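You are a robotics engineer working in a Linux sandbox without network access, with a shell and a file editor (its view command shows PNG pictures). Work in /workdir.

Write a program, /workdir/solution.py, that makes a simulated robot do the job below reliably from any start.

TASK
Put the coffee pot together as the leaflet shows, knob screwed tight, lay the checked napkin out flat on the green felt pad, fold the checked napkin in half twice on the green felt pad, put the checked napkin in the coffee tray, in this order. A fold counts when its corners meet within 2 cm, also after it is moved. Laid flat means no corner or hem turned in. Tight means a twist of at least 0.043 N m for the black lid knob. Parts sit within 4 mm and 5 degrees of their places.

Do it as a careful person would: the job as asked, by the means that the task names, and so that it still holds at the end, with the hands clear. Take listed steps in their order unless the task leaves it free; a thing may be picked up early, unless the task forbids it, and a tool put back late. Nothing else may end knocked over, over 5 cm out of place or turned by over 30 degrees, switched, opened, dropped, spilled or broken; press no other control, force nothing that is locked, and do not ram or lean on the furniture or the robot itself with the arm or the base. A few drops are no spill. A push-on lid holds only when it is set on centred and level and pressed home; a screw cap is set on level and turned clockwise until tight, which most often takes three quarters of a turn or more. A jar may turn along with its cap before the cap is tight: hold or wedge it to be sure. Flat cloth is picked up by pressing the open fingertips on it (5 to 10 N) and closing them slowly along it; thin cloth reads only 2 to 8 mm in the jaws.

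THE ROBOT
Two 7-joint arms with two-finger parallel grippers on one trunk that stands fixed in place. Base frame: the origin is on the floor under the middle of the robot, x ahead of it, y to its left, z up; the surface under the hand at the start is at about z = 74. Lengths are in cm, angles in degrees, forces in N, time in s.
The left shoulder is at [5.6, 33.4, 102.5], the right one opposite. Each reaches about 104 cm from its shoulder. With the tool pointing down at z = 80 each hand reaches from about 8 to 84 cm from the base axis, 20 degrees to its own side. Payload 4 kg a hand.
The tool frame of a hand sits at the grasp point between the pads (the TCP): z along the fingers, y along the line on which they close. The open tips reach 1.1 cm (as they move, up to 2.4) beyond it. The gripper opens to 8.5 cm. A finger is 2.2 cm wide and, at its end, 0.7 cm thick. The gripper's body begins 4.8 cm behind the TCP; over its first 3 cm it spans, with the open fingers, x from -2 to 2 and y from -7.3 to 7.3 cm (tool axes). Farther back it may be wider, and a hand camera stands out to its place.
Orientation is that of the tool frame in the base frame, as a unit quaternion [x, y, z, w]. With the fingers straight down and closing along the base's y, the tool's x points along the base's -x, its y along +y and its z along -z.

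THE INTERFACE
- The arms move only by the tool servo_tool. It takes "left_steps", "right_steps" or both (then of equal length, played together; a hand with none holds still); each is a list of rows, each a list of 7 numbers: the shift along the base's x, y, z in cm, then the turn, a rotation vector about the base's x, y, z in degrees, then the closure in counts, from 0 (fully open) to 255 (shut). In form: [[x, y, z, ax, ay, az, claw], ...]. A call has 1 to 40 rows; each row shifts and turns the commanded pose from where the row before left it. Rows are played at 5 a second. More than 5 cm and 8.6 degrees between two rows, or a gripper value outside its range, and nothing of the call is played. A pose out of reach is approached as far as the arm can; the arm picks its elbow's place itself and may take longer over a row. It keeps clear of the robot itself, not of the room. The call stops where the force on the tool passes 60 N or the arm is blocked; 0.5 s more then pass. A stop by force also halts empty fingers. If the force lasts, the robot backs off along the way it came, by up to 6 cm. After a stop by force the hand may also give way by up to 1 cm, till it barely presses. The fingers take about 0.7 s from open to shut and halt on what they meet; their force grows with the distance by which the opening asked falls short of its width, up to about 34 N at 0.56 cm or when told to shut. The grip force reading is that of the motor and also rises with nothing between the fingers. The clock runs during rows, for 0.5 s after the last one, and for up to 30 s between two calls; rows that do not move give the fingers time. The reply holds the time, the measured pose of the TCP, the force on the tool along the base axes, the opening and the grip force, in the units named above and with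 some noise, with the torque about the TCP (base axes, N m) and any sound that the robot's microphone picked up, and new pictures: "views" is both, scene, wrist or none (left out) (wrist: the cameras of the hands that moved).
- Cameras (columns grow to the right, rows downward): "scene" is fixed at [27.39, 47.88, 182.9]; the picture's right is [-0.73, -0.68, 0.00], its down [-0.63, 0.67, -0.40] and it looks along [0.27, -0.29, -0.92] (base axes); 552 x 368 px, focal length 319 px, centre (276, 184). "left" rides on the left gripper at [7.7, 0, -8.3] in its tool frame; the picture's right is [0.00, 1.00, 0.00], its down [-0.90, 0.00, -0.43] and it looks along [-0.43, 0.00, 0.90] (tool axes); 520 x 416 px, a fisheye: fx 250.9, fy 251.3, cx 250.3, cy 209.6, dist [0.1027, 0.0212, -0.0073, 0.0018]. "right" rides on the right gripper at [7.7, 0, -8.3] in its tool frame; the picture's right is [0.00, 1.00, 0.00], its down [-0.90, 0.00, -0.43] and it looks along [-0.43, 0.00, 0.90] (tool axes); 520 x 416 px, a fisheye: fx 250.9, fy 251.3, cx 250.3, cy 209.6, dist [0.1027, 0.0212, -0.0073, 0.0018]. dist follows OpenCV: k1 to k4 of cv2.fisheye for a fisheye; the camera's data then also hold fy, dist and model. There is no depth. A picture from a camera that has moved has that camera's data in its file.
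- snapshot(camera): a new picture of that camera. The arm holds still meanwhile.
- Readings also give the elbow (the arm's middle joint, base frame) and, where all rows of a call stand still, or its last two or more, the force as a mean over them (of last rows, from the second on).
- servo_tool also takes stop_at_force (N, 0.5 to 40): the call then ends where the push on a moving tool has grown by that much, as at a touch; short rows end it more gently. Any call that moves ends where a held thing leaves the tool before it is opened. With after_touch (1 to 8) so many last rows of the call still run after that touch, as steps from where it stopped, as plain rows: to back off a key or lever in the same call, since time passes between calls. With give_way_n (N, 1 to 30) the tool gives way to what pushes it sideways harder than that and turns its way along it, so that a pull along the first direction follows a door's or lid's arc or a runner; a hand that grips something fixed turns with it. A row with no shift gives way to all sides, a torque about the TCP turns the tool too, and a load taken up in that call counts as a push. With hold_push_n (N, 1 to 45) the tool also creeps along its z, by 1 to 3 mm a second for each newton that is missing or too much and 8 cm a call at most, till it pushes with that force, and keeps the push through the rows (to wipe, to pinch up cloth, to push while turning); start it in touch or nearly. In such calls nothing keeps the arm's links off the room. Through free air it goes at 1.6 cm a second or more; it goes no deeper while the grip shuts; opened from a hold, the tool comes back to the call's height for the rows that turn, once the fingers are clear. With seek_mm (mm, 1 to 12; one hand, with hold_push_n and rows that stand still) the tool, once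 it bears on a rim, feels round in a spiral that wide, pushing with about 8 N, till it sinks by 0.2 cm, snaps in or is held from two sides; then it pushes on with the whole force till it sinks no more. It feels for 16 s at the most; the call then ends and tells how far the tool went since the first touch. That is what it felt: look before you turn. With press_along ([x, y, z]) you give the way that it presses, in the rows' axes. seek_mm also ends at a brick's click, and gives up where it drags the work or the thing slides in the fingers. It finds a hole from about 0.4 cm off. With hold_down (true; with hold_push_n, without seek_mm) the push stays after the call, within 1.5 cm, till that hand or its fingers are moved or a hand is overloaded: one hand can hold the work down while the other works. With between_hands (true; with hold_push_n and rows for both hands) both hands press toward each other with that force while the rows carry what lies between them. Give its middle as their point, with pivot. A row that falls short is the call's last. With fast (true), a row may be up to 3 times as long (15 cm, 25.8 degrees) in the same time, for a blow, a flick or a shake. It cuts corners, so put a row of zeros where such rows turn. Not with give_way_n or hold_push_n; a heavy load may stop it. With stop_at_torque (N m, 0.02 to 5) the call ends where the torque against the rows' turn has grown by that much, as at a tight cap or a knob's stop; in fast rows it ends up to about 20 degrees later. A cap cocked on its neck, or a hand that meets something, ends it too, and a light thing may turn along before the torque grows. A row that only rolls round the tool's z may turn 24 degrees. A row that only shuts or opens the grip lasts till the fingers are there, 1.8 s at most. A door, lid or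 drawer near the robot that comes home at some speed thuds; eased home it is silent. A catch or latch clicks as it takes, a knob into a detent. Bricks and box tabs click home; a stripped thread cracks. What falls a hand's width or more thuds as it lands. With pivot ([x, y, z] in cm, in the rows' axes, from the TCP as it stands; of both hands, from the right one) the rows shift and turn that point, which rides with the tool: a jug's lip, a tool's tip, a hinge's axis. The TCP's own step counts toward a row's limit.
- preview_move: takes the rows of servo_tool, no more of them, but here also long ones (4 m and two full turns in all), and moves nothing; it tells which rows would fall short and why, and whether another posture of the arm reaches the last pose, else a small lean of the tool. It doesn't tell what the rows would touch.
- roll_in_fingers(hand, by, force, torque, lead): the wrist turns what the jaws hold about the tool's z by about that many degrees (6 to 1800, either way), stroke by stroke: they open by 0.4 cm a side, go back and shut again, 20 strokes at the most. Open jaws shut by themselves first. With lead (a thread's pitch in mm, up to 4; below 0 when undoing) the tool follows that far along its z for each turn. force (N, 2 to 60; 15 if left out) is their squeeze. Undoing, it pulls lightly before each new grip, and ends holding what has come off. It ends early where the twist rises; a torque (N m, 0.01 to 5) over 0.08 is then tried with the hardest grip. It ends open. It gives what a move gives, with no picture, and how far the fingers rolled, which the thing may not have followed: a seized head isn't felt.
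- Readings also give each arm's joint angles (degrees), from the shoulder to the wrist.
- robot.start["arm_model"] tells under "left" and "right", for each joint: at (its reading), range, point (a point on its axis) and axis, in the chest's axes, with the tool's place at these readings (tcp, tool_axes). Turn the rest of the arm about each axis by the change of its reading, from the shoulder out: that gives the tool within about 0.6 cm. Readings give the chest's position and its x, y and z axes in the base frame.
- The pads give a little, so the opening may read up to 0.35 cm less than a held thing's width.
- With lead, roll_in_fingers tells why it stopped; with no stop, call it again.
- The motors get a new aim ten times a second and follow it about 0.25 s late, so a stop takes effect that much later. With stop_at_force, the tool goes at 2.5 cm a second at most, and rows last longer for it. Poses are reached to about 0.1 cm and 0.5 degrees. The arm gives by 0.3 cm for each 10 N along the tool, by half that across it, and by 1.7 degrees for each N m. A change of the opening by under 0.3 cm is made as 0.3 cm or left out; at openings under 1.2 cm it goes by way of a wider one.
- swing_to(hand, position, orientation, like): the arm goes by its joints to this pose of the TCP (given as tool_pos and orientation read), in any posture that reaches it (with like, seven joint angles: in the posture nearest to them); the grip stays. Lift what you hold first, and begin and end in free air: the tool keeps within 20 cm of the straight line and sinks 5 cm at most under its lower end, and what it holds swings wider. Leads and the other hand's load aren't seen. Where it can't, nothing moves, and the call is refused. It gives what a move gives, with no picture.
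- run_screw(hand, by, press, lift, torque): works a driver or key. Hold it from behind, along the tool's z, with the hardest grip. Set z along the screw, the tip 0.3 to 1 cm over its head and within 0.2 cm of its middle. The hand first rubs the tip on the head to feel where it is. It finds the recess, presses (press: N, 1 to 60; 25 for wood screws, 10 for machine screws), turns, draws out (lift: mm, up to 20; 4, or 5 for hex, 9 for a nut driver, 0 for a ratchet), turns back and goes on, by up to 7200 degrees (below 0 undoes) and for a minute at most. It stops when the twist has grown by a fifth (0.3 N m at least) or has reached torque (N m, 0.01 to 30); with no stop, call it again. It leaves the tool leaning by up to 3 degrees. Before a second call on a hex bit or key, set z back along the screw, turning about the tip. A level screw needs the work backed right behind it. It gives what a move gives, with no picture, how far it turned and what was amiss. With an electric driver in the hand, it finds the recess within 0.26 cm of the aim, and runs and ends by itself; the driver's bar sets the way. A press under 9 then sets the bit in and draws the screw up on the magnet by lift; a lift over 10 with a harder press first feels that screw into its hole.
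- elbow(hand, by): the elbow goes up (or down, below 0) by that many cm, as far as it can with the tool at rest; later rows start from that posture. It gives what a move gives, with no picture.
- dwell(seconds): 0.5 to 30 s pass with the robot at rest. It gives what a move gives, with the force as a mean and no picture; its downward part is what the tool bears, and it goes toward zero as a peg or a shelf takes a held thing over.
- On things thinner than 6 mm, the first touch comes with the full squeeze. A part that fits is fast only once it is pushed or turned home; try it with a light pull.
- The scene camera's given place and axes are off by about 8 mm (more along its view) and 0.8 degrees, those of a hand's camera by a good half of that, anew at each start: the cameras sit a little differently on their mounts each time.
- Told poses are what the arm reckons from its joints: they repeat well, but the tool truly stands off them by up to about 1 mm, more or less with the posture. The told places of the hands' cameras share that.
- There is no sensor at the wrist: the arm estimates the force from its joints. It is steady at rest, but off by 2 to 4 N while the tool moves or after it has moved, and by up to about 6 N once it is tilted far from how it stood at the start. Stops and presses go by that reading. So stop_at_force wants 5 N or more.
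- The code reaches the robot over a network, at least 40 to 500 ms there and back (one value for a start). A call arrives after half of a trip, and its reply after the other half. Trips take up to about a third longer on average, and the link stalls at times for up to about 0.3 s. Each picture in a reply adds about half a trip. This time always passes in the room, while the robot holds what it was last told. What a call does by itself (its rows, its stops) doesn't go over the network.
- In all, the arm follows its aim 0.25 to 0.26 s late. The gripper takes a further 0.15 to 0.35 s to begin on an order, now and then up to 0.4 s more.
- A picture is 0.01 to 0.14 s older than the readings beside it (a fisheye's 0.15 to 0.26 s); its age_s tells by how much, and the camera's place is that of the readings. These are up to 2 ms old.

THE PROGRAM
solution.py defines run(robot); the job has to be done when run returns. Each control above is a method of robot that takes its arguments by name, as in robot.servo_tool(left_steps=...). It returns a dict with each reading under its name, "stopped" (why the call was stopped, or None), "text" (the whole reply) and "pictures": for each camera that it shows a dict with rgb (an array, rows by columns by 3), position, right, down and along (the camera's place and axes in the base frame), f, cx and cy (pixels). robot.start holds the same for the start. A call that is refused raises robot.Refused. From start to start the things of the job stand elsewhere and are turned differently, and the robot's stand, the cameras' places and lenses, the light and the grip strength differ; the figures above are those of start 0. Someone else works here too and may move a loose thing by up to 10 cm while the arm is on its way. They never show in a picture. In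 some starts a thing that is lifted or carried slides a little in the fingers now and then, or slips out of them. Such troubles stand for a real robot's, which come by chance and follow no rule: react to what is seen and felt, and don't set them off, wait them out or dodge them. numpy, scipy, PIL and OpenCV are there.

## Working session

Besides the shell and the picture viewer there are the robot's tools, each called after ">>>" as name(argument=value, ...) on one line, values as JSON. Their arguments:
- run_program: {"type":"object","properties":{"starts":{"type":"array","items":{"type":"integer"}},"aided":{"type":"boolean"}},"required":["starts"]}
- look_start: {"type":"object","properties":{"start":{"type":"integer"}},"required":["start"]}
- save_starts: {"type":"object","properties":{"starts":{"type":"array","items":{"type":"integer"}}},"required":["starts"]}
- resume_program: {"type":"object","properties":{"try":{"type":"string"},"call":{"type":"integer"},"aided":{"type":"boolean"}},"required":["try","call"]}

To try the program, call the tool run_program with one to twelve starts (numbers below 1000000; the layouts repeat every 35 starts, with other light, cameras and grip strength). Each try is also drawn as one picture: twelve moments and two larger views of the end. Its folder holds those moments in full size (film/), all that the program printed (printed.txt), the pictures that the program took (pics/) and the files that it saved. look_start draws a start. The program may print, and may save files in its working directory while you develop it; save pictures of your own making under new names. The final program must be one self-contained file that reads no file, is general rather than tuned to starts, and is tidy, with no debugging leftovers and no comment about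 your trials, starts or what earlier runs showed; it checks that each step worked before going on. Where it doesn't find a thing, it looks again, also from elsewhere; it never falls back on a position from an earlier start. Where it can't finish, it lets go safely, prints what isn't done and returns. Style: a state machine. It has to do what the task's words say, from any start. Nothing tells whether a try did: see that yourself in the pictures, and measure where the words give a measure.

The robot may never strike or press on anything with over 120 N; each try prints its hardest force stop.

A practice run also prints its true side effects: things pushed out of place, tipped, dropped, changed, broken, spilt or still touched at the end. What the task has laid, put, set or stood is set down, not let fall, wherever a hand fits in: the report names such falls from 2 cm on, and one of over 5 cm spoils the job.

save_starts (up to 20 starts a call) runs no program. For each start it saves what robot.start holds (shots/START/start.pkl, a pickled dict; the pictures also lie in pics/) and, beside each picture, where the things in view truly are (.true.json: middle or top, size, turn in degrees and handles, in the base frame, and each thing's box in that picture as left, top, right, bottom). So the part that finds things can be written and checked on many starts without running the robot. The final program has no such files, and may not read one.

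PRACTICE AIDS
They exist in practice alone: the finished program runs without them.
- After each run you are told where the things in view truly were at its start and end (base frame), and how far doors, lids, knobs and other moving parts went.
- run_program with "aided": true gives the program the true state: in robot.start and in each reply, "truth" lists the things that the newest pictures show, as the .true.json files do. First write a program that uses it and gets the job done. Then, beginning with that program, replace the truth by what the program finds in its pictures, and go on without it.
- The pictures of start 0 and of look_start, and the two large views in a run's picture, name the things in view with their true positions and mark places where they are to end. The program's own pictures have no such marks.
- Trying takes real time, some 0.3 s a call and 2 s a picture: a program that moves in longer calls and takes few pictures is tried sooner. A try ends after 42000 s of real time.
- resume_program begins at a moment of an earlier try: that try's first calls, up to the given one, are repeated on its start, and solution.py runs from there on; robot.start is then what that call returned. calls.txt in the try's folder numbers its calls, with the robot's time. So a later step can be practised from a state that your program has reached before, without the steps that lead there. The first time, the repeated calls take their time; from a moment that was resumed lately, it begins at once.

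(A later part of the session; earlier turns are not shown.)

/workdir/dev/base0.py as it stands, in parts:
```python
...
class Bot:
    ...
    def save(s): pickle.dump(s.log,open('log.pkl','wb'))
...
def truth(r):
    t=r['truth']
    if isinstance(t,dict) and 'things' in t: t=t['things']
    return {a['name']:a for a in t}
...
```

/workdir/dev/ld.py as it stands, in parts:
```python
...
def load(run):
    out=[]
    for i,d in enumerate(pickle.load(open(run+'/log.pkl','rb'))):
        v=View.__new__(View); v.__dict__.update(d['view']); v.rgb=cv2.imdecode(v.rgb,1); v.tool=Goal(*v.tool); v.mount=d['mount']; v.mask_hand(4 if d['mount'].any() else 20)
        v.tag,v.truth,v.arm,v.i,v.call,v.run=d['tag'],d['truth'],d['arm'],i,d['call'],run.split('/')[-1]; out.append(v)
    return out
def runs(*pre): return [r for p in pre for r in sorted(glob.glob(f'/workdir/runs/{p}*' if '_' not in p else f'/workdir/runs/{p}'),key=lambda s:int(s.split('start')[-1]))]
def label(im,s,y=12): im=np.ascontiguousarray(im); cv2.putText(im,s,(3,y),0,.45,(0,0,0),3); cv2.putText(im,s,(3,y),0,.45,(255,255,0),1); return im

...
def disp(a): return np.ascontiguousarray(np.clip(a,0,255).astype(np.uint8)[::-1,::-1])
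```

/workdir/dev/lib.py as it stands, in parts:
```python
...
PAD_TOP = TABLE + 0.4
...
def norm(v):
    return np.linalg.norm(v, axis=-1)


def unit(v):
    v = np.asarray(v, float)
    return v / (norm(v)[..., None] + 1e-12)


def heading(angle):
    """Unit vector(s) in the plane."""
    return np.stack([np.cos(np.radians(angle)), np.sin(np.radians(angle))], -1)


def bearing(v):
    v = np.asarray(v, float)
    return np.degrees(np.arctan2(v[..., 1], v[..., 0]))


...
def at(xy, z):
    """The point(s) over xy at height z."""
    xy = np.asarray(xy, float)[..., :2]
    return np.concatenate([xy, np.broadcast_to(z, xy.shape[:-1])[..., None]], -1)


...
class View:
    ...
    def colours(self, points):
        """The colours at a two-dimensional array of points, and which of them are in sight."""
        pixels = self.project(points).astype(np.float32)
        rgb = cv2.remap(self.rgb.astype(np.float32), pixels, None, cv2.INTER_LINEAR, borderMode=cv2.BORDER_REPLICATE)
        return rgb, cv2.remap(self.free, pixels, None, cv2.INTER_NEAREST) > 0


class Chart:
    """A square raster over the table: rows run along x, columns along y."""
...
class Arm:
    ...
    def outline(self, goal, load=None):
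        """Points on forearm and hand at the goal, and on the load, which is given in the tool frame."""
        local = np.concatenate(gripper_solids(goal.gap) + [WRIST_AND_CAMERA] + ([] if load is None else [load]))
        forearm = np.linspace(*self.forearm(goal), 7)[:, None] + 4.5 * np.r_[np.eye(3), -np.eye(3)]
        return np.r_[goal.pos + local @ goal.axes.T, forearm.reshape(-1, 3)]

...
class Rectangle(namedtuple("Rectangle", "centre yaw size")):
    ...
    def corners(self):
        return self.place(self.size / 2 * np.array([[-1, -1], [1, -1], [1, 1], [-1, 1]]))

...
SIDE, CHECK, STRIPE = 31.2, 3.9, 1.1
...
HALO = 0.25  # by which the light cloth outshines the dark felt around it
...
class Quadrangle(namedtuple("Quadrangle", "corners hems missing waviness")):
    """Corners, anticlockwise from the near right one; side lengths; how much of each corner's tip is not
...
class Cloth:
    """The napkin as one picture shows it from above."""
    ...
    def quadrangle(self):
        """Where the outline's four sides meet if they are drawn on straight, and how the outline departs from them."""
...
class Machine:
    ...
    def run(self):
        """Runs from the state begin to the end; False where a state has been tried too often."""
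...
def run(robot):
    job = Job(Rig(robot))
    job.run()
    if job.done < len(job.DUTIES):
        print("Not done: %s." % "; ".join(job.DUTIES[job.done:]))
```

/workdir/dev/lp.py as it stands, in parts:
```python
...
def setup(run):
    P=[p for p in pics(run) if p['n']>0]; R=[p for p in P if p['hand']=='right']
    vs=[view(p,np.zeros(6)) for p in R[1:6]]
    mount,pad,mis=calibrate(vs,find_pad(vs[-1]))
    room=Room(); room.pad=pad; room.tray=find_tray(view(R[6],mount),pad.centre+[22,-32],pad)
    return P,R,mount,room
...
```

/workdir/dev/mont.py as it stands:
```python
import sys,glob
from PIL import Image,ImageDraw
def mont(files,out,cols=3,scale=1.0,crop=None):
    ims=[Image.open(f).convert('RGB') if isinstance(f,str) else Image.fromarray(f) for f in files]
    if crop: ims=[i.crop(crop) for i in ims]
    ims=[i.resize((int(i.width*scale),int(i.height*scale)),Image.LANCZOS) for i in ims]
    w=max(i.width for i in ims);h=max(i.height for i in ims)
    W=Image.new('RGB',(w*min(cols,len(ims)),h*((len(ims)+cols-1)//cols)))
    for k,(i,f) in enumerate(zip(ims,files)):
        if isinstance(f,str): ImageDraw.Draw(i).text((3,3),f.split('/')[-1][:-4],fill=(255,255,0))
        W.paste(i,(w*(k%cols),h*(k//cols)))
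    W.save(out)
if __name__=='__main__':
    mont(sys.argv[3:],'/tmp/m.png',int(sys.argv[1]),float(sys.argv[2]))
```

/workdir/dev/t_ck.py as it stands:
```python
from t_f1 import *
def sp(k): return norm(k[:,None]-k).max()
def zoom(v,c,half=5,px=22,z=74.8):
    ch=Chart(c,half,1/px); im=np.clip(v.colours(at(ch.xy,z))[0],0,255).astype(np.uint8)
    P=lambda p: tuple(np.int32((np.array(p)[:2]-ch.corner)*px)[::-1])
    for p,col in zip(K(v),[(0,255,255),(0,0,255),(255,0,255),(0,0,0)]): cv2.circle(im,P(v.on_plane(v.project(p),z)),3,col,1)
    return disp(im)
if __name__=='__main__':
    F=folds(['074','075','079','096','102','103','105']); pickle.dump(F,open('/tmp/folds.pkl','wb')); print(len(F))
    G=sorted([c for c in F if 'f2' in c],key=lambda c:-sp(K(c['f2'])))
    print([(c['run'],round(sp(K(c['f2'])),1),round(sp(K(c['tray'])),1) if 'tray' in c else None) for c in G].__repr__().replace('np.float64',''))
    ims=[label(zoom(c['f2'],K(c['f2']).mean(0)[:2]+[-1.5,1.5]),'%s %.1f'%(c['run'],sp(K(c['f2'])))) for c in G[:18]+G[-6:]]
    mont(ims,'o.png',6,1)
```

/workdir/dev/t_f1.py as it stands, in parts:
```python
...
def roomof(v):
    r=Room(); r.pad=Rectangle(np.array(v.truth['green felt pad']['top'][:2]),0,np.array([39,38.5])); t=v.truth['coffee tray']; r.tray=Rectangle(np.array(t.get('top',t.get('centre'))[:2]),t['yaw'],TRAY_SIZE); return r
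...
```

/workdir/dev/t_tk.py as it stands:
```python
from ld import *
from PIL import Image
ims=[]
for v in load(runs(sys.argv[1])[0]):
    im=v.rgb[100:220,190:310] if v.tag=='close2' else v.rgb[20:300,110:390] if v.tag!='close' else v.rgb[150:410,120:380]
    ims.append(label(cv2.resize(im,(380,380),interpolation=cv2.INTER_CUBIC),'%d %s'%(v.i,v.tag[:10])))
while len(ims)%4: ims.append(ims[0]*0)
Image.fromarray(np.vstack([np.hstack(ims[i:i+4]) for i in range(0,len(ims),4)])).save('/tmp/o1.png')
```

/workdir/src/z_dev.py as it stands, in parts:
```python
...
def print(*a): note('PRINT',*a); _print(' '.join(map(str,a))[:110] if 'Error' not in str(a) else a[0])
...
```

View /tmp/o1.png

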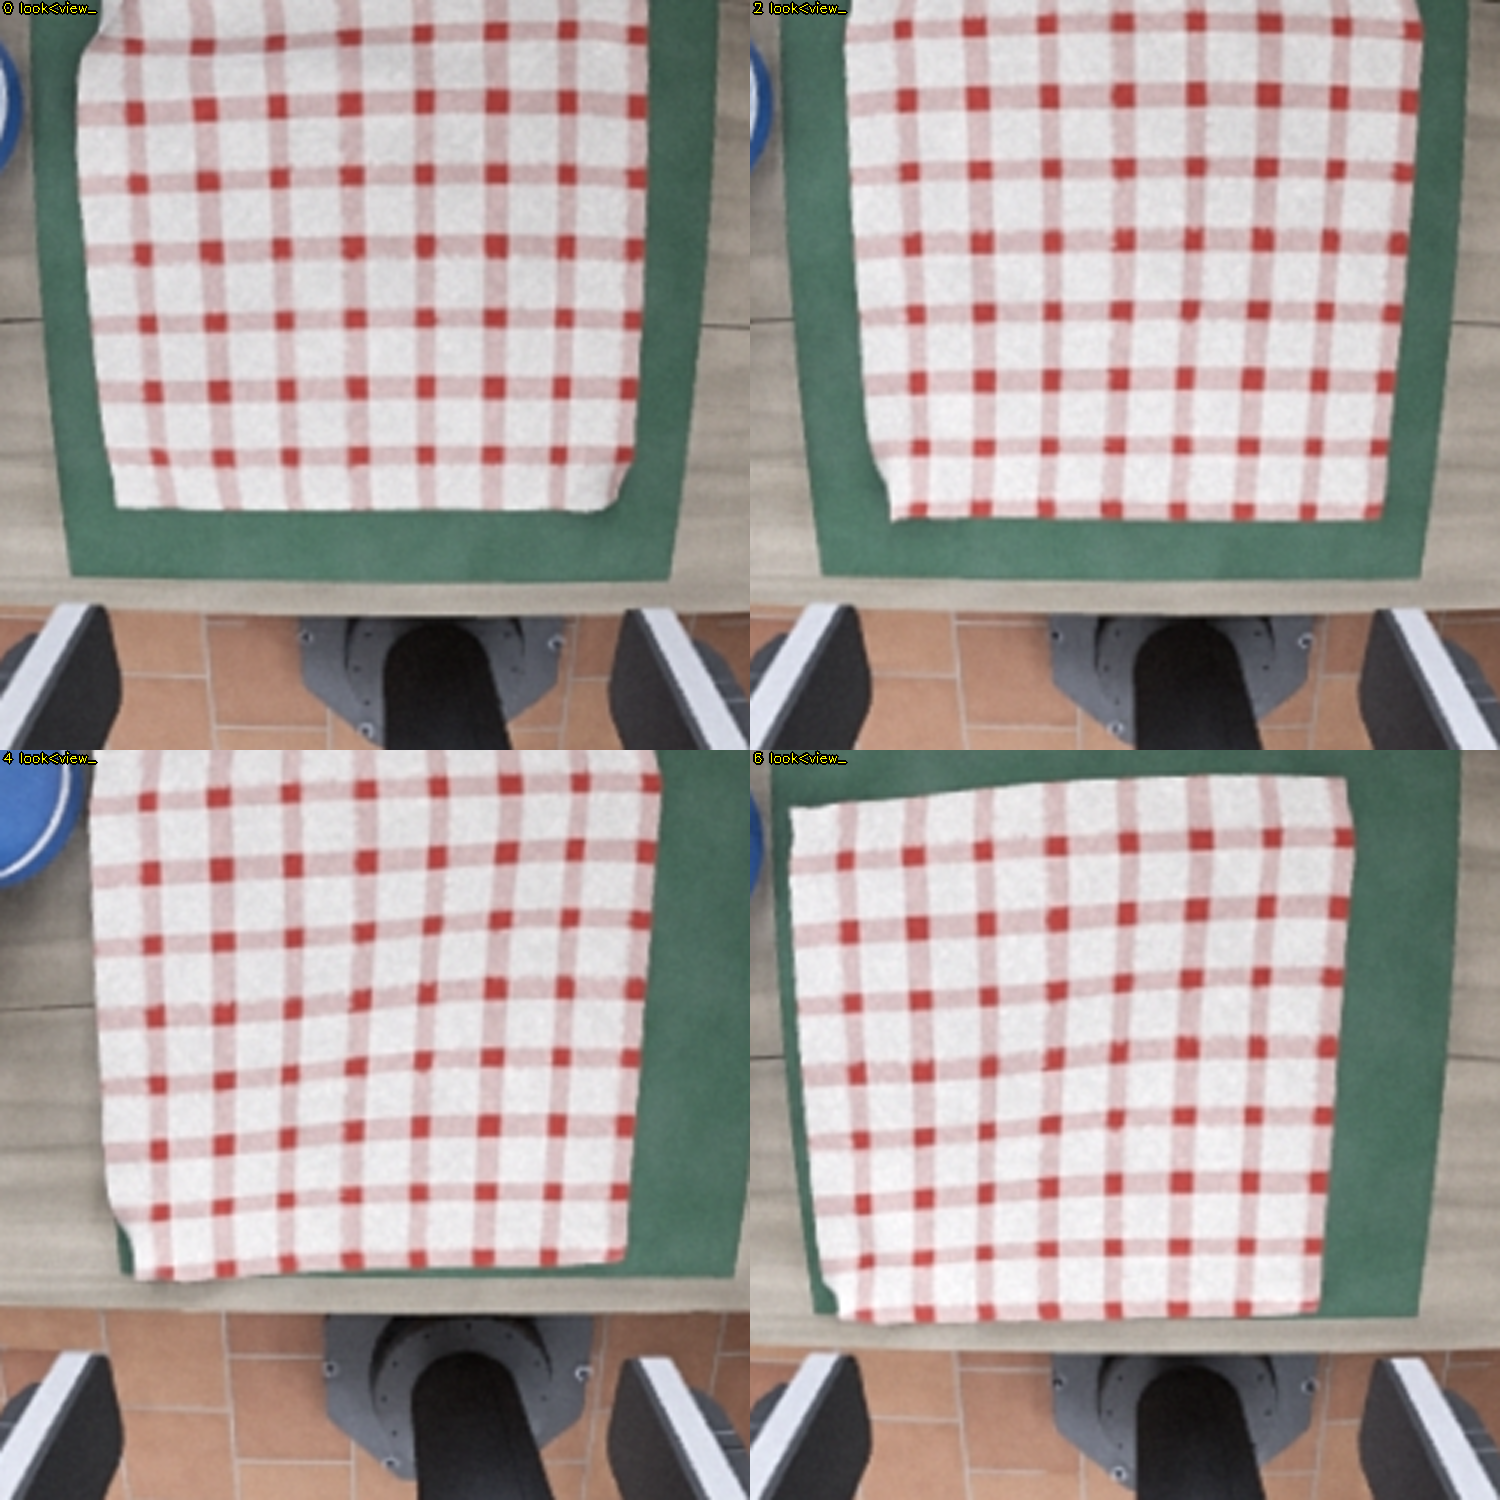

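```bash
cd /workdir/dev && cat t_dent.py; cat ld.py; sed -n 1,110p ../src/f_cloth.py; ls -d ../runs/10[0-9]_* | tr '\n' ' '
```

```text
from t_ck2 import *
np.set_printoptions(formatter={'float':lambda x:'%3.1f'%x},linewidth=200)
def ideal(outline,corners,lo=5.5,hi=16):
    out=[]
    for k in range(4):
        corner=corners[k]
        for band in (2,0.7):
            N,Lv=[],[]
            for span in corners[[k-1,(k+1)%4]]-corner:
                axes=heading(bearing(span)+np.array([0,90])); along,aside=((outline-corner)@axes.T).T
                near=(along>lo)&(along<hi)&(abs(aside)<band)
                sl,of=np.polyfit(along[near],aside[near],1); N.append(axes[1]-sl*axes[0]); Lv.append(N[-1]@corner+of)
            corner=np.linalg.solve(N,Lv)
        out.append(corner)
    return np.array(out)
def show(name,v,s,o,extra=''):
    I=ideal(o,s.corners); k=K(v); k=k[[np.argmin(norm(k[:,:2]-i)) for i in I]]
    miss=norm(o[:,None]-I).min(0); I=I+.35*unit(I.mean(0)-I)
    print(name,'old',s.missing,'new',miss,'true',norm(k[:,:2]-I),extra)
if __name__=='__main__':
    for c in F:
        if c['run'][:3] not in sys.argv[1:]: continue
        show(c['run'],c['f0'],c['sf0'],c['of0'],'spread %.1f'%sp(K(c['f2'])) if 'f2' in c else '')
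    import lp
    P,R,mount,room=lp.setup('109_start317')
    for v in load(runs('113')[0]):
        cl=Cloth(v,room.pad.centre,room); show('113/%d'%v.i,v,cl.quadrangle(),cl.outline)
import pickle,glob,sys
sys.path.insert(0,'/workdir/dev')
import builtins; builtins.note=lambda *a:None
from lib import *
import lib
from mont import mont
np.set_printoptions(precision=2,suppress=True,linewidth=200)
def load(run):
    out=[]
    for i,d in enumerate(pickle.load(open(run+'/log.pkl','rb'))):
        v=View.__new__(View); v.__dict__.update(d['view']); v.rgb=cv2.imdecode(v.rgb,1); v.tool=Goal(*v.tool); v.mount=d['mount']; v.mask_hand(4 if d['mount'].any() else 20)
        v.tag,v.truth,v.arm,v.i,v.call,v.run=d['tag'],d['truth'],d['arm'],i,d['call'],run.split('/')[-1]; out.append(v)
    return out
def runs(*pre): return [r for p in pre for r in sorted(glob.glob(f'/workdir/runs/{p}*' if '_' not in p else f'/workdir/runs/{p}'),key=lambda s:int(s.split('start')[-1]))]
def label(im,s,y=12): im=np.ascontiguousarray(im); cv2.putText(im,s,(3,y),0,.45,(0,0,0),3); cv2.putText(im,s,(3,y),0,.45,(255,255,0),1); return im

def loadcal(run):
    V=load(run); M=pickle.load(open('/workdir/dev/mounts.pkl','rb'))
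    for v in V:
        if not v.mount.any(): v.remount(M[run.split('start')[-1],v.arm][0]); v.mask_hand(4)
    return V
def disp(a): return np.ascontiguousarray(np.clip(a,0,255).astype(np.uint8)[::-1,::-1])


# ---------------------------------------------------------------- seeing the napkin

SIDE, CHECK, STRIPE = 31.2, 3.9, 1.1
CURLED = 0.6  # so much of a corner's tip is missing from the outline where it does not lie flat
HALO = 0.25  # by which the light cloth outshines the dark felt around it

# A point of the outline: the bearing from it into the cloth, how much it looks like a corner of the napkin
# (0 to 1), and how many of that corner's two hems are striped.
Tip = namedtuple("Tip", "place inward likeness stripes")


class Quadrangle(namedtuple("Quadrangle", "corners hems missing waviness")):
    """Corners, anticlockwise from the near right one; side lengths; how much of each corner's tip is not
    seen; and how far the outline strays from the sides."""

    @property
    def centre(self):
        return self.corners.mean(0)

    @property
    def middles(self):
        return (self.corners + np.roll(self.corners, -1, 0)) / 2

    @property
    def yaw(self):
        return float(wrap(bearing(np.roll(self.corners, -1, 0) - self.corners), 90).mean())


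def cloth_mask(chart, rgb, seen, on_pad):
    """The cells that hang together with the napkin's red stripes and are neither felt nor wood."""
    rgb = chart.blur(rgb, 0.12)
    red, light = redness(rgb), lightness(rgb)
    stripes = seen & (red - chart.blur(red, 0.9) > 0.012) & (red > np.median(red[seen & ~on_pad]) + 0.03)
    stripes &= largest(chart.depth(~stripes) < 1.7)
    if stripes.sum() * chart.cell ** 2 < 12:
        return np.zeros_like(seen)
    away = chart.depth(~stripes)
    felt = on_pad & (greenness(rgb) > 0.5 * np.percentile(np.r_[greenness(rgb)[on_pad & seen], 0.2], 90))
    labels = np.full(seen.shape, cv2.GC_PR_BGD, np.uint8)
    labels[chart.depth(away < 2.2) > 1.9] = cv2.GC_PR_FGD
    labels[chart.depth(away < 2.0) > 2.6] = cv2.GC_FGD
    labels[(away > 5.5) | felt | ~seen] = cv2.GC_BGD
    features = np.clip(np.stack([60 * light - 150, 110 + 600 * yellowness(rgb), 110 + 400 * red], -1), 0, 255)
    cv2.grabCut(features.astype(np.uint8), labels, None, None, None, 3, cv2.GC_INIT_WITH_MASK)
    on_wood = (labels % 2 == 1) & ((away < 1) | (light > np.percentile(light[stripes], 20) - 0.2))
    mask = chart.blur(np.where(on_pad, seen & ~felt & (away < 5.5), on_wood), 0.22) > 0.5
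    no_sliver = chart.depth(chart.depth(mask) < 0.5) < 1.0
    return ndimage.binary_fill_holes(largest(mask & no_sliver))


class Cloth:
    """The napkin as one picture shows it from above."""

    def __init__(self, view, centre, room):
        self.view = view
        self.chart = chart = Chart(centre, 34, 0.15)
        rgb, seen = view.colours(at(chart.xy, PAD_TOP + 0.1))
        self.mask = self.pick_out(rgb, seen, room)
        if not self.mask.any():
            raise Trouble("the napkin is not in sight")
        self.red = redness(rgb)
        self.cells = chart.xy[self.mask]
        self.area, self.centre = len(self.cells) * chart.cell ** 2, self.cells.mean(0)
        self.outline = chart.xy[self.mask & (chart.depth(self.mask) < 1.2 * chart.cell)]
        self.whole = chart.read(chart.depth(seen), self.outline).min() > 0.5

    def pick_out(self, rgb, seen, room):
        chart, pad = self.chart, room.pad
        x, y = np.moveaxis(chart.xy - pad.centre, -1, 0)
        table = (x > -pad.size[0] / 2 - 2) & ((x < 24) | (y < -14))
        clear = (np.abs(room.tray.beyond(chart.xy)) > 1.2) & (chart.depth(chart.blur(blueness(rgb), 0.4) < 0.2) > 1.0)
        return cloth_mask(chart, rgb, seen & table & clear, pad.beyond(chart.xy) < -0.6)

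    def tips(self):
        """The points of the outline, sharpest first."""
        reach = 3.0
        disc = norm(Chart((0, 0), reach, self.chart.cell).xy) < reach
        angles = 360 * self.chart.read(cv2.filter2D(self.mask.astype(np.float32), -1, disc / disc.sum()), self.outline)
        tips = []
        while angles.min() < 155:
            place = self.outline[np.argmin(angles)]
            tips.append(self.match_corner(place, bearing(self.cells[norm(self.cells - place) < 5.5].mean(0) - place)))
            angles[norm(self.outline - place) < 3.5] = 360
        return tips

    def match_corner(self, place, inward):
        """Lays the pattern of each of the napkin's corners, with its two hems, over this point of the outline."""
        cell, before, size, play = 0.25, 4, 42, 12
        along = (np.arange(size) - before + 0.5) * cell
        u, v = np.meshgrid(along, along, indexing="ij")
        body = (np.minimum(u, v) > 0.2) & (u + v > 3)
        hems = np.sign(np.minimum(u, v)) * (np.abs(np.abs(np.minimum(u, v)) - 0.65) < 0.35) * (u + v > 3)
        lines = [(along % CHECK < STRIPE) if striped else (along % CHECK > CHECK - STRIPE) for striped in (0, 1)]
        wide = (np.moveaxis(np.indices((size + play + 6,) * 2), 0, -1) - before - play + 0.5) * cell
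        red = np.where(self.mask, np.clip(self.red, *np.percentile(self.red[self.mask], [20, 95])),
                       np.median(self.red[self.mask]))
        best = Tip(place, float(inward), 0.0, 0)
        for angle in inward + np.arange(-24, 25, 3):
            points = place + wide @ heading(np.array([angle - 45, angle + 45]))
            edges = cv2.matchTemplate(self.chart.read(self.mask, points), np.float32(hems / (hems > 0).sum()), cv2.TM_CCORR)
            patch = self.chart.read(red, points)
            for first, second in itertools.product((0, 1), (0, 1)):
                pattern = np.float32(lines[first][:, None] + 1.0) * np.float32(lines[second] + 1.0)
                match = cv2.matchTemplate(patch, pattern, cv2.TM_CCOEFF_NORMED, mask=body.astype(np.uint8))
                likeness = float((np.nan_to_num(match, posinf=0) * np.maximum(edges, 0)).max())
                if likeness > best.likeness:
                    best = best._replace(likeness=likeness, stripes=first + second)
        return best
../runs/100_start121 ../runs/100_start122 ../runs/100_start123 ../runs/100_start124 ../runs/100_start140 ../runs/100_start74 ../runs/101_start141 ../runs/101_start142 ../runs/101_start143 ../runs/101_start144 ../runs/101_start145 ../runs/101_start146 ../runs/102_start142 ../runs/102_start147 ../runs/102_start148 ../runs/102_start149 ../runs/102_start150 ../runs/102_start151 ../runs/102_start152 ../runs/102_start153 ../runs/102_start154 ../runs/102_start155 ../runs/102_start156 ../runs/102_start157 ../runs/103_start158 ../runs/103_start159 ../runs/103_start175 ../runs/103_start176 ../runs/103_start177 ../runs/103_start178 ../runs/103_start179 ../runs/103_start180 ../runs/103_start181 ../runs/103_start182 ../runs/103_start183 ../runs/103_start184 ../runs/104_start159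 ../runs/104_start179 ../runs/104_start180 ../runs/104_start182 ../runs/104_start185 ../runs/104_start186 ../runs/105_start175 ../runs/105_start176 ../runs/105_start178 ../runs/105_start180 ../runs/105_start182 ../runs/105_start183 ../runs/105_start184 ../runs/105_start187 ../runs/105_start188 ../runs/105_start189 ../runs/105_start190 ../runs/105_start191 ../runs/106_start192 ../runs/106_start193 ../runs/106_start194 ../runs/106_start210 ../runs/106_start211 ../runs/106_start212 ../runs/106_start213 ../runs/106_start214 ../runs/106_start215 ../runs/106_start216 ../runs/106_start217 ../runs/106_start218 ../runs/107_start245 ../runs/107_start247 ../runs/107_start249 ../runs/107_start250 ../runs/107_start251 ../runs/107_start253 ../runs/107_start256 ../runs/107_start258 ../runs/107_start260 ../runs/107_start262 ../runs/107_start263 ../runs/107_start264 ../runs/108_start280 ../runs/108_start281 ../runs/108_start282 ../runs/108_start283 ../runs/108_start284 ../runs/108_start285 ../runs/108_start286 ../runs/108_start287 ../runs/108_start288 ../runs/108_start289 ../runs/108_start290 ../runs/108_start291 ../runs/109_start292 ../runs/109_start293 ../runs/109_start294 ../runs/109_start295 ../runs/109_start296 ../runs/109_start297 ../runs/109_start298 ../runs/109_start299 ../runs/109_start315 ../runs/109_start317 ../runs/109_start319 ../runs/109_start326 
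```

```bash
cd /workdir/dev && cat lp.py | head -40; grep -m1 KEEP ../runs/107_start245/log.txt | cut -c1-300; sed -n 1,25p t_ck7.py
```

```text
"""views from an unaided run's pics"""
import json,os,sys,glob
from final import *
from types import SimpleNamespace as NS
from PIL import Image
CAM=np.c_[[0,1,0],[-0.9026,0,-0.4305],[-0.4305,0,0.9026]]
def pics(run):
    d=glob.glob('/workdir/runs/%s*'%run)[0]+'/pics/'
    out=[]
    for f in sorted([f for f in os.listdir(d) if f.endswith('png') and 'scene' not in f],key=lambda f:int(f.split('_')[0])):
        p=json.load(open(d+f[:-3]+'json')); p['file']=d+f; p['n']=int(f.split('_')[0]); p['hand']=f[:-4].split('_')[1]; out.append(p)
    return out
def view(p,mount):
    p=dict(p,rgb=np.array(Image.open(p['file']).convert('RGB')))
    ax=np.c_[p['right'],p['down'],p['along']]@CAM.T
    return View(p,NS(pos=np.array(p['position'])-ax@CAMERA_AT,axes=ax,gap=OPEN,mount=mount))
def setup(run):
    P=[p for p in pics(run) if p['n']>0]; R=[p for p in P if p['hand']=='right']
    vs=[view(p,np.zeros(6)) for p in R[1:6]]
    mount,pad,mis=calibrate(vs,find_pad(vs[-1]))
    room=Room(); room.pad=pad; room.tray=find_tray(view(R[6],mount),pad.centre+[22,-32],pad)
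    return P,R,mount,room
def over(p):
    return p['along'][2]<-0.93 and abs(p['right'][1])>0.99 and p['position'][2]>112
[67|61] KEEP {'pad': [[58.04344352635956, 15.235942105835232], 0.10415377634126644, [39.01837709713052, 38.521660552869875]], 'tray': [[84.73205451118113, -15.28217881281035], 68, [22.5, 21.0]], 'mounts': [[-0.30434555406789815, -0.5040006060660858, -1.8472069953742034, 0.07994665491942932, 0.178463
from t_ck import *
F=pickle.load(open('/tmp/folds.pkl','rb')); F=[c for c in F if c['run'][:3] not in sys.argv[1:]]
for c in folds(sys.argv[1:]):
    for t in('f0','f1','t1','f2','t2','tray'):
        if t in c:
            v=c[t]
            try:
                cl=(StowedCloth if t=='tray' else Cloth)(v,roomof(v).tray.centre if t=='tray' else np.array(v.truth['checked napkin']['centre'][:2]),roomof(v)); c['s'+t]=cl.quadrangle(); c['o'+t]=cl.outline
            except Exception as e: print(c['run'],t,e)
    F.append(c)
pickle.dump(F,open('/tmp/folds.pkl','wb'))
```

```bash
cd /workdir/dev && cat > t_dent2.py <<'EOF'
from t_ck import *
from multiprocessing import Pool
def work(r):
    out=[]
    for v in load(r):
        if 'assess' not in v.tag: continue
        t=v.truth.get('checked napkin',{})
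        if t.get('lies_open',0)<0.9: continue
        try:
            room=roomof(v) if not v.run.startswith('11') else ROOM
            cl=Cloth(v,np.array(t['centre'][:2]),room); s=cl.quadrangle()
        except Exception as e: print(v.run,e); continue
        if np.abs(s.hems-SIDE).max()<1.5 and s.waviness<1.6 and s.missing.max()<3.5:
            out.append(dict(run=v.run,i=v.i,s=tuple(s),o=cl.outline,k=np.array(t['own_corners']),open=t['lies_open'],top=v.colours(at(Chart(s.centre,20,0.1).xy,PAD_TOP+.1))[0].astype(np.uint8)))
    return out
import lp
ROOM=lp.setup('109_start317')[3]
if __name__=='__main__':
    with Pool(2) as p: D=sum(p.map(work,runs(*sys.argv[1:]),1),[])
    pickle.dump(D,open('/tmp/dent.pkl','wb')); print(len(D))
EOF
time python3 t_dent2.py 103 104 105 106 107 115
```

```text
319
real	1m9.286s
user	2m7.567s
sys	0m1.672s
```

```bash
cd /workdir/dev && cat > t_dent3.py <<'EOF'
from ld import *
from PIL import Image
D=pickle.load(open('/tmp/dent.pkl','rb'))
def ideal(outline,corners,lo=5.5,hi=16):
    out=[];dent=[]
    for k in range(4):
        corner=corners[k]
        for band in (2,0.7):
            N,Lv=[],[]
            for span in corners[[k-1,(k+1)%4]]-corner:
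                axes=heading(bearing(span)+np.array([0,90])); along,aside=((outline-corner)@axes.T).T
                near=(along>lo)&(along<hi)&(abs(aside)<band)
                sl,of=np.polyfit(along[near],aside[near],1); N.append(axes[1]-sl*axes[0]); Lv.append(N[-1]@corner+of)
            corner=np.linalg.solve(N,Lv)
        out.append(corner)
        near=outline[norm(outline-corner)<7]
        dent.append(np.abs((near@np.array(N).T-Lv)/norm(np.array(N))).min(1).max())
    return np.array(out),np.array(dent)
R=[]
for d in D:
    s=Quadrangle(*d['s']); I,dent=ideal(d['o'],s.corners); k=d['k'][[np.argmin(norm(d['k'][:,:2]-i)) for i in I]]
    miss=norm(d['o'][:,None]-I).min(0); I2=I+.35*unit(I.mean(0)-I)
    d.update(new=miss,dent=dent,true=norm(k[:,:2]-I2),z=k[:,2]-74.5,I=I2,kk=k,S=s)
    for j in range(4): R.append((s.missing[j],miss[j],dent[j],d['true'][j],d['z'][j],D.index(d) if 0 else len(R)//4,j))
R=np.array(R)
if __name__=='__main__':
    for lo,hi in ((0,.5),(.5,1),(1,1.5),(1.5,2),(2,2.5),(2.5,9)):
        m=(R[:,3]>=lo)&(R[:,3]<hi)
        print(lo,hi,m.sum(),*[np.percentile(R[m,c],[0,5,50,95,100]) for c in (0,1,2)])
    for d in D:
        if d['run'][:3]=='115': print(d['i'],d['S'].missing,d['new'],d['dent'],d['true'],d['z'])
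    m=(R[:,3]>1.6)&(R[:,0]<1.3)
    print(R[m][np.argsort(R[m,0])])
EOF
python3 t_dent3.py
```

```text
0 0.5 543 [0.02 0.1  0.43 0.86 1.36] [0.02 0.08 0.4  0.81 1.22] [0.08 0.18 0.33 0.56 2.22]
0.5 1 430 [0.06 0.2  0.64 1.01 1.55] [0.03 0.19 0.61 1.01 1.61] [0.15 0.24 0.49 0.73 1.06]
1 1.5 134 [0.23 0.4  0.91 1.54 1.91] [0.18 0.43 0.91 1.43 1.65] [0.23 0.42 0.68 1.07 1.3 ]
1.5 2 70 [0.04 0.68 1.1  2.14 2.39] [0.06 0.72 1.12 1.98 2.11] [0.42 0.55 0.86 1.42 1.49]
2 2.5 38 [0.37 0.7  1.44 2.11 2.32] [0.49 0.8  1.45 2.14 2.3 ] [0.49 0.58 1.05 1.72 1.74]
2.5 9 61 [1.08 1.34 2.   2.69 3.47] [1.06 1.34 1.97 3.12 3.78] [0.79 1.06 1.4  2.34 2.66]
0 [1.27 0.51 1.4  0.51] [1.18 0.49 1.97 0.59] [0.86 0.42 1.73 0.43] [1.76 1.01 3.22 0.33] [1.6 1.3 0.8 0.3]
2 [0.16 0.81 0.34 0.71] [0.09 0.78 0.35 0.86] [0.24 0.67 0.49 1.01] [0.2  0.57 0.68 2.36] [0.  0.  1.2 0.6]
3 [0.33 0.86 0.13 1.57] [0.24 0.82 0.16 1.81] [0.27 0.62 0.39 1.3 ] [0.31 0.61 0.42 2.68] [0.  0.  1.2 0.5]
4 [0.41 0.91 0.24 1.25] [0.36 0.91 0.3  1.61] [0.3  0.65 0.45 1.32] [0.41 0.62 0.59 2.69] [0.  0.  1.2 0.5]
5 [0.24 0.94 0.26 1.08] [0.21 0.88 0.09 1.34] [0.13 0.71 0.39 1.4 ] [0.13 0.56 0.42 2.77] [0.  0.  1.2 0.6]
6 [0.28 0.84 0.18 1.27] [0.16 0.76 0.14 1.23] [0.26 0.57 0.33 0.99] [0.3  0.44 0.51 2.06] [0.  0.  1.2 0.4]
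7 [0.22 0.91 0.38 0.71] [0.13 0.77 0.23 0.7 ] [0.18 0.61 0.34 0.83] [0.16 0.49 0.51 2.13] [0.  0.  1.2 0.8]
[[  0.04   0.06   1.49   1.62   1.2  298.     1.  ]
 [  0.34   0.51   0.87   1.78   1.6  294.     2.  ]
 [  0.37   0.49   0.49   2.04   2.   296.     2.  ]
 [  0.5    1.07   0.82   1.82   0.9  112.     0.  ]
 [  0.63   0.82   0.54   2.12   1.3  164.     2.  ]
 [  0.67   0.61   0.53   1.93   2.   299.     2.  ]
 [  0.71   0.7    0.83   2.13   0.8  318.     3.  ]
 [  0.71   0.86   1.01   2.36   0.6  313.     3.  ]
 [  0.73   0.76   0.59   1.71   1.8   12.     1.  ]
 [  0.79   0.84   0.58   1.71   1.9   14.     1.  ]
 [  0.82   0.74   0.58   1.73   1.6  270.     1.  ]
 [  0.83   0.7    0.42   1.93   1.9  155.     1.  ]
 [  0.87   0.97   0.69   1.67   1.   211.     2.  ]
 [  0.9    0.95   0.63   1.66   1.7   17.     3.  ]
 [  0.9    1.08   0.95   1.67   1.4  306.     3.  ]
 [  0.91   0.91   0.69   1.61   1.   151.     2.  ]
 [  0.93   1.     0.67   1.81   0.8  246.     2.  ]
 [  0.95   0.84   0.6    1.78   1.6  269.     1.  ]
 [  0.95   0.74   0.52   1.87   1.3  246.     1.  ]
 [  0.95   0.85   0.64   1.94   1.7   42.     3.  ]
 [  0.96   1.12   0.81   1.94   1.4  297.     2.  ]
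 [  1.02   0.92   0.65   1.79   0.9  159.     2.  ]
 [  1.02   0.94   0.79   2.2    1.1  111.     0.  ]
 [  1.03   0.96   0.76   1.92   1.   110.     0.  ]
 [  1.05   0.95   0.63   2.07   1.7   41.     3.  ]
 [  1.07   1.23   0.94   1.68   1.5  308.     1.  ]
 [  1.08   0.89   0.59   2.25   2.8  123.     1.  ]
 [  1.08   1.12   0.85   1.87   0.9  113.     0.  ]
 [  1.08   1.34   1.4    2.77   0.6  316.     3.  ]
 [  1.09   0.84   0.67   1.98   1.3  292.     2.  ]
 [  1.09   1.2    0.87   1.82   1.4   73.     1.  ]
 [  1.1    1.17   0.81   1.78   1.1  107.     2.  ]
 [  1.11   1.17   0.88   2.16   1.9   11.     1.  ]
 [  1.14   1.17   0.86   1.7    1.1  108.     2.  ]
 [  1.19   1.31   1.02   2.09   1.2  291.     1.  ]
 [  1.21   1.37   1.     1.73   0.9  296.     3.  ]
 [  1.21   1.3    0.95   1.96   1.1  296.     1.  ]
 [  1.21   1.28   1.04   1.87   0.    49.     3.  ]
 [  1.22   0.99   0.63   1.82   1.5  234.     1.  ]
 [  1.22   1.3    0.98   1.88   1.6   58.     2.  ]
 [  1.23   1.31   1.02   2.09   1.2  290.     1.  ]
 [  1.23   1.28   0.98   1.87   1.3  232.     2.  ]
 [  1.24   1.17   0.8    2.06   0.9  201.     2.  ]
 [  1.25   1.61   1.32   2.69   0.5  315.     3.  ]
 [  1.25   1.15   0.86   2.11   1.1  220.     1.  ]
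 [  1.26   1.36   0.97   1.69   0.    20.     2.  ]
 [  1.26   1.06   0.79   2.73   1.5  308.     2.  ]
 [  1.27   1.18   0.86   1.76   1.6  312.     0.  ]
 [  1.27   1.41   1.04   2.01   1.    18.     2.  ]
 [  1.27   1.23   0.99   2.06   0.4  317.     3.  ]
 [  1.28   1.16   0.83   2.15   2.1  289.     0.  ]
 [  1.29   1.41   0.97   2.38   1.    15.     3.  ]]
```

```bash
cd /workdir && for r in 110 111 112 113 114; do echo == $r; cat runs/${r}_start317/printed.txt | cut -c1-200; done; grep -A14 "STATE stretch" runs/115_start317/log.txt | cut -c1-220
```

```text
== 110
start miss [1.3 0.6 1.4 0.5] tip off [1.8, 1.1, 2.6, 0.2] z [1.7 1.4 0.9 0.4] centre [64.1 10.5] 0.96
no clear way for the right hand
no clear way for the left hand
no clear way for the left hand
== 111
start miss [1.3 0.5 1.4 0.5] tip off [1.9, 1.0, 2.6, 0.3] z [1.7 1.4 0.9 0.4] centre [64.1 10.5] 0.96
no clear way for the left hand
no clear way for the left hand
0.35[2 2 0]/0.43[ 0  1 10] 0.37[ 1  0 -1]/0.40[-3  1 17] 0.28[ 0  1 -2]/0.40[-3  2 24] 0.14[ 1  0 -2]/0.39[-4  3 32]
s0 miss [0.7 0.5 1.4 0.5] tip off [1.0, 1.0, 2.6, 0.2] z [1.4 1.4 0.4 0.4] centre [64.  10.5] 0.96
0.33[-2  0  0]/0.19[-2 -2  9] 0.42[-2 -1 -1]/0.19[-3 -4 20] 0.20[-3 -2  0]/0.17[-4 -6 30] 0.34[-3 -2 -1]/0.16[-4 -6 38]
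s2 miss [0.9 0.3 0.  0.9] tip off [1.2, 9.3, 5.1, 10.8] z [1.4 1.8 0.1 0.1] centre [58.6  6.8] 0.3
== 112
start miss [1.3 0.5 1.4 0.5] tip off [1.9, 1.0, 2.6, 0.3] z [1.7 1.4 0.9 0.4] centre [64.1 10.5] 0.96
sw-45 miss [1.4 0.5 1.2 0.6] tip off [2.1, 1.0, 2.5, 0.3] z [1.  1.4 0.6 0.4] centre [64.3 10.5] 0.97
no plan
sw45 miss [1.3 0.5 1.2 0.5] tip off [2.1, 1.1, 2.5, 0.3] z [1.  1.5 0.6 0.4] centre [64.2 10.2] 0.98
sw0 miss [0.3 0.5 0.8 0.5] tip off [0.9, 1.0, 2.2, 0.3] z [1.7 1.4 0.7 0.4] centre [63.9  9.8] 0.99
== 113
start miss [1.3 0.5 1.4 0.5] tip off [1.9, 1.0, 2.6, 0.3] z [1.7 1.4 0.9 0.4] centre [64.1 10.5] 0.96
  sw0 miss [0.1 0.7 0.6 0.6] tip off [0.4, 1.2, 1.9, 0.3] z [1.6 1.4 0.6 0.4] centre [65.7 11.9] 0.98
  sw35 miss [0.2 0.2 0.7 0.6] tip off [0.5, 0.4, 2.1, 0.3] z [1.6 0.4 0.7 0.4] centre [66.3 11.3] 0.97
no plan
  sw-35 miss [0.1 0.1 0.7 0.5] tip off [0.4, 0.4, 2.2, 0.3] z [1.6 0.4 0.7 0.4] centre [66.3 11.4] 0.97
start miss [0.2 0.5 0.1 0.9] tip off [0.1, 0.5, 0.5, 2.2] z [0.1 0.1 0.5 0.4] centre [62.8  8.9] 0.99
  sw0 miss [0.2 0.5 0.2 0.4] tip off [0.2, 0.5, 0.4, 1.6] z [0.1 0.1 0.2 0.7] centre [60.3 12. ] 0.98
start miss [0.4 0.6 1.6 0.3] tip off [0.4, 1.0, 3.2, 0.3] z [0.2 0.6 1.1 0.1] centre [64.1 10.2] 0.98
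no plan
  sw0 miss [0.3 0.6 1.5 0.3] tip off [0.3, 1.1, 3.2, 0.3] z [0.2 0.6 1.1 0.1] centre [64.1 10.2] 0.98
  sw35 miss [0.4 0.5 0.9 0.2] tip off [0.4, 1.0, 2.4, 0.3] z [0.2 0.8 0.7 0.1] centre [65.4 11.8] 0.98
no plan
  sw-35 miss [0.3 0.5 0.9 0.2] tip off [0.4, 1.0, 2.3, 0.2] z [0.2 0.8 0.7 0.1] centre [65.4 11.7] 0.98
the fingers do not hold the cloth
start miss [1.6 0.6 0.8 1.1] tip off [1.6, 0.9, 2.3, 0.8] z [0.8 0.7 0.8 0.1] centre [64.  10.9] 0.98
no plan
  sw0 miss [0.2 0.6 0.7 0.1] tip off [0.1, 1.0, 2.2, 0.6] z [0.6 0.8 0.9 0.1] centre [62.5 11.4] 0.97
start miss [0.6 1.3 0.5 1.3] tip off [0.6, 1.5, 0.5, 2.5] z [0.1 1.1 1.  0.3] centre [64.3  8. ] 0.97
  sw0 miss [0.6 0.6 0.4 1.1] tip off [0.6, 0.5, 0.4, 2.4] z [0.1 0.5 1.  0.2] centre [62.1 10.4] 0.98
  sw35 miss [0.6 0.4 0.4 1.3] tip off [0.7, 0.5, 0.4, 2.2] z [0.1 0.5 1.  0.3] centre [59.  12.4] 0.97
  sw-35 miss [0.8 0.5 0.8 1.3] tip off [1.1, 0.4, 0.2, 2.2] z [-0.4  0.5  1.   0.2] centre [57.2 15. ] 0.98
== 114
start miss [1.3 0.5 1.4 0.5] tip off [1.9, 1.0, 2.6, 0.3] z [1.7 1.4 0.9 0.4] centre [64.1 10.5] 0.96
moved miss [1.2 1.4 1.1 0.4] tip off [1.2, 0.8, 2.1, 0.2] z [1.2 1.1 0.9 0.4] centre [59.2 -0.2] 0.98
no clear way for the left hand
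f20 miss [1.4 0.7 0.3 0.4] tip off [1.4, 0.7, 0.4, 0.3] z [1.2 0.8 0.4 0.4] centre [61.3  1.4] 0.98
f30 miss [1.1 0.7 0.1 0.5] tip off [1.3, 1.0, 0.2, 0.3] z [1.2 1.5 0.4 0.4] centre [62.1  2.5] 0.97
rub miss [1.3 0.7 0.7 0.5] tip off [1.4, 1.0, 1.8, 0.2] z [1.2 1.5 0.6 0.4] centre [62.5  3.1] 0.98
f30 miss [1.  0.5 1.  0.6] tip off [1.2, 0.8, 2.4, 0.2] z [1.4 1.4 0.4 0.4] centre [64.6  4.9] 0.96
[844|172] STATE stretch 1
[849|175]    #46 servo_tool  |r [47.94, -25.87, 108.02] F[2.9, 0.7, -1.9] T-0.12 g8.53 q[-4, 7, -18, 95, 6, 65, -15] E-34  
[852|177]    #47 servo_tool  |l [48.68, 22.63, 83.0] F[-1.1, 0.7, 0.5] T-0.04 g1.6 q[11, 33, -3, 106, 3, 41, -61] E29  
[853|178]    #48 servo_tool  |l [49.84, 21.56, 79.0] F[-0.7, -0.1, 0.5] T0.04 g1.6 q[13, 39, -2, 104, 3, 37, -62] E28  
[855|181]    #49 servo_tool  |l [48.8, 22.69, 77.02] F[-1.2, 0.2, -0.7] T-0.08 g1.6 q[12, 40, -2, 108, 3, 32, -61] E28  
[860|192]    #50 servo_tool {'hold_push_n': 7} |l [47.52, 24.11, 76.61] F[0.5, -1.1, 7.5] T-0.11 g4.9 q[10, 40, -2, 111, 3, 29, -60] E29  
[861|195]    #51 servo_tool  |l [47.29, 24.08, 82.07] F[-2.5, -0.1, -2.1] T-0.1 g5.58 q[10, 33, -2, 109, 2, 38, -60] E30  
[865|197]    #52 servo_tool  |l [48.03, 46.14, 107.98] F[0.4, 0.5, -1.6] T-0.03 g8.53 q[-28, 9, -8, 92, -4, 66, 22] E36  
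[868|199]    #53 servo_tool  |r [75.23, -3.96, 83.12] F[0.7, 0.6, -2.5] T-0.06 g1.6 q[15, 68, -24, 35, 18, 68, 19] E-24  
[869|199]    #54 servo_tool  |r [74.45, -2.96, 79.57] F[1.5, -0.1, -1.3] T-0.06 g1.6 q[15, 68, -23, 40, 19, 62, 17] E-23  
[871|201]    #55 servo_tool  |r [75.08, -3.88, 77.03] F[0.4, 0.6, 0.9] T-0.05 g1.6 q[14, 71, -23, 38, 18, 62, 19] E-24  
[876|207]    #56 servo_tool {'hold_push_n': 7} |r [76.85, -5.17, 76.67] F[2.2, -1.8, 8.0] T0.08 g5.2 q[14, 74, -23, 34, 18, 64, 21] E-24  
[878|209]    #57 servo_tool  |r [76.58, -5.06, 81.81] F[2.2, 1.9, -3.0] T-0.18 g5.64 q[14, 70, -23, 31, 18, 70, 21] E-24  
[878|209] STATE assess 6
[881|211]    #58 servo_tool  |r [56.05, 9.52, 106.82] F[1.1, 1.3, -1.6] T-0.11 g8.53 q[40, 50, -10, 26, 14, 98, -44] E-13  
```

```bash
cd /workdir/dev && python3 t_tk.py 114
```

```text
(no output)
```

```bash
cd /workdir/dev && cat > t_dent4.py <<'EOF'
from t_dent3 import *
R2=[]
for d in D:
    s=d['S']; c=s.corners-np.sqrt(2)*HALO*unit(s.centre-s.corners)
    hems=np.roll(c,-1,0)-c; offsets=d['o'][:,None]-c
    off=np.abs(np.einsum("nkd,kd->nk", offsets, heading(bearing(hems) + 90))).min(1)
    d['n2']=np.where(norm(offsets)<=4.5,off[:,None],0).max(0); R2+=list(d['n2'])
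    if d['run'][:3]=='115': print(d['i'],s.missing,d['dent'],d['n2'],d['true'])
R2=np.array(R2)
for lo,hi in ((0,.5),(.5,1),(1,1.5),(1.5,2),(2,2.5),(2.5,9)):
    m=(R[:,3]>=lo)&(R[:,3]<hi)
    print(lo,hi,m.sum(),np.percentile(R[m,0],[0,5,50,95,100]),np.percentile(R2[m],[0,5,50,95,100]))
# low tucks
m=(R[:,3]>1.8)&(R[:,4]<1.0)
ims=[]
for r in R[m]:
    d=D[int(r[5])]; j=int(r[6]); p=((d['I'][j]-d['S'].centre)/0.1+200).astype(int); q=((d['kk'][j,:2]-d['S'].centre)/0.1+200).astype(int)
    im=np.pad(d['top'].copy(),((60,60),(60,60),(0,0))); cv2.circle(im,tuple(int(x) for x in q[::-1]+60),1,(0,0,255),-1)
    p=p+60-np.sign(p-200)*20
    ims.append(label(cv2.resize(disp(im[p[0]-45:p[0]+45,p[1]-45:p[1]+45]),(180,180)),'%s/%d %.1f %.1f'%(d['run'][-3:],d['i'],r[0],r[2])))
while len(ims)%8: ims.append(ims[0]*0)
Image.fromarray(np.vstack([np.hstack(ims[i:i+8]) for i in range(0,len(ims),8)])).save('/tmp/o1.png')
EOF
python3 t_dent4.py
```

```text
0 [1.27 0.51 1.4  0.51] [0.86 0.42 1.73 0.43] [0.88 0.47 1.17 0.41] [1.76 1.01 3.22 0.33]
2 [0.16 0.81 0.34 0.71] [0.24 0.67 0.49 1.01] [0.15 0.73 0.48 0.88] [0.2  0.57 0.68 2.36]
3 [0.33 0.86 0.13 1.57] [0.27 0.62 0.39 1.3 ] [0.29 0.71 0.3  1.16] [0.31 0.61 0.42 2.68]
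4 [0.41 0.91 0.24 1.25] [0.3  0.65 0.45 1.32] [0.39 0.68 0.38 1.06] [0.41 0.62 0.59 2.69]
5 [0.24 0.94 0.26 1.08] [0.13 0.71 0.39 1.4 ] [0.21 0.68 0.42 1.15] [0.13 0.56 0.42 2.77]
6 [0.28 0.84 0.18 1.27] [0.26 0.57 0.33 0.99] [0.25 0.7  0.24 1.03] [0.3  0.44 0.51 2.06]
7 [0.22 0.91 0.38 0.71] [0.18 0.61 0.34 0.83] [0.21 0.78 0.39 0.84] [0.16 0.49 0.51 2.13]
0 0.5 543 [0.02 0.1  0.43 0.86 1.36] [0.09 0.17 0.34 0.58 1.52]
0.5 1 430 [0.06 0.2  0.64 1.01 1.55] [0.14 0.23 0.49 0.76 1.11]
1 1.5 134 [0.23 0.4  0.91 1.54 1.91] [0.24 0.39 0.69 1.15 1.34]
1.5 2 70 [0.04 0.68 1.1  2.14 2.39] [0.34 0.51 0.83 1.56 1.75]
2 2.5 38 [0.37 0.7  1.44 2.11 2.32] [0.48 0.67 1.08 1.66 1.7 ]
2.5 9 61 [1.08 1.34 2.   2.69 3.47] [0.95 1.03 1.5  2.05 2.47]
```

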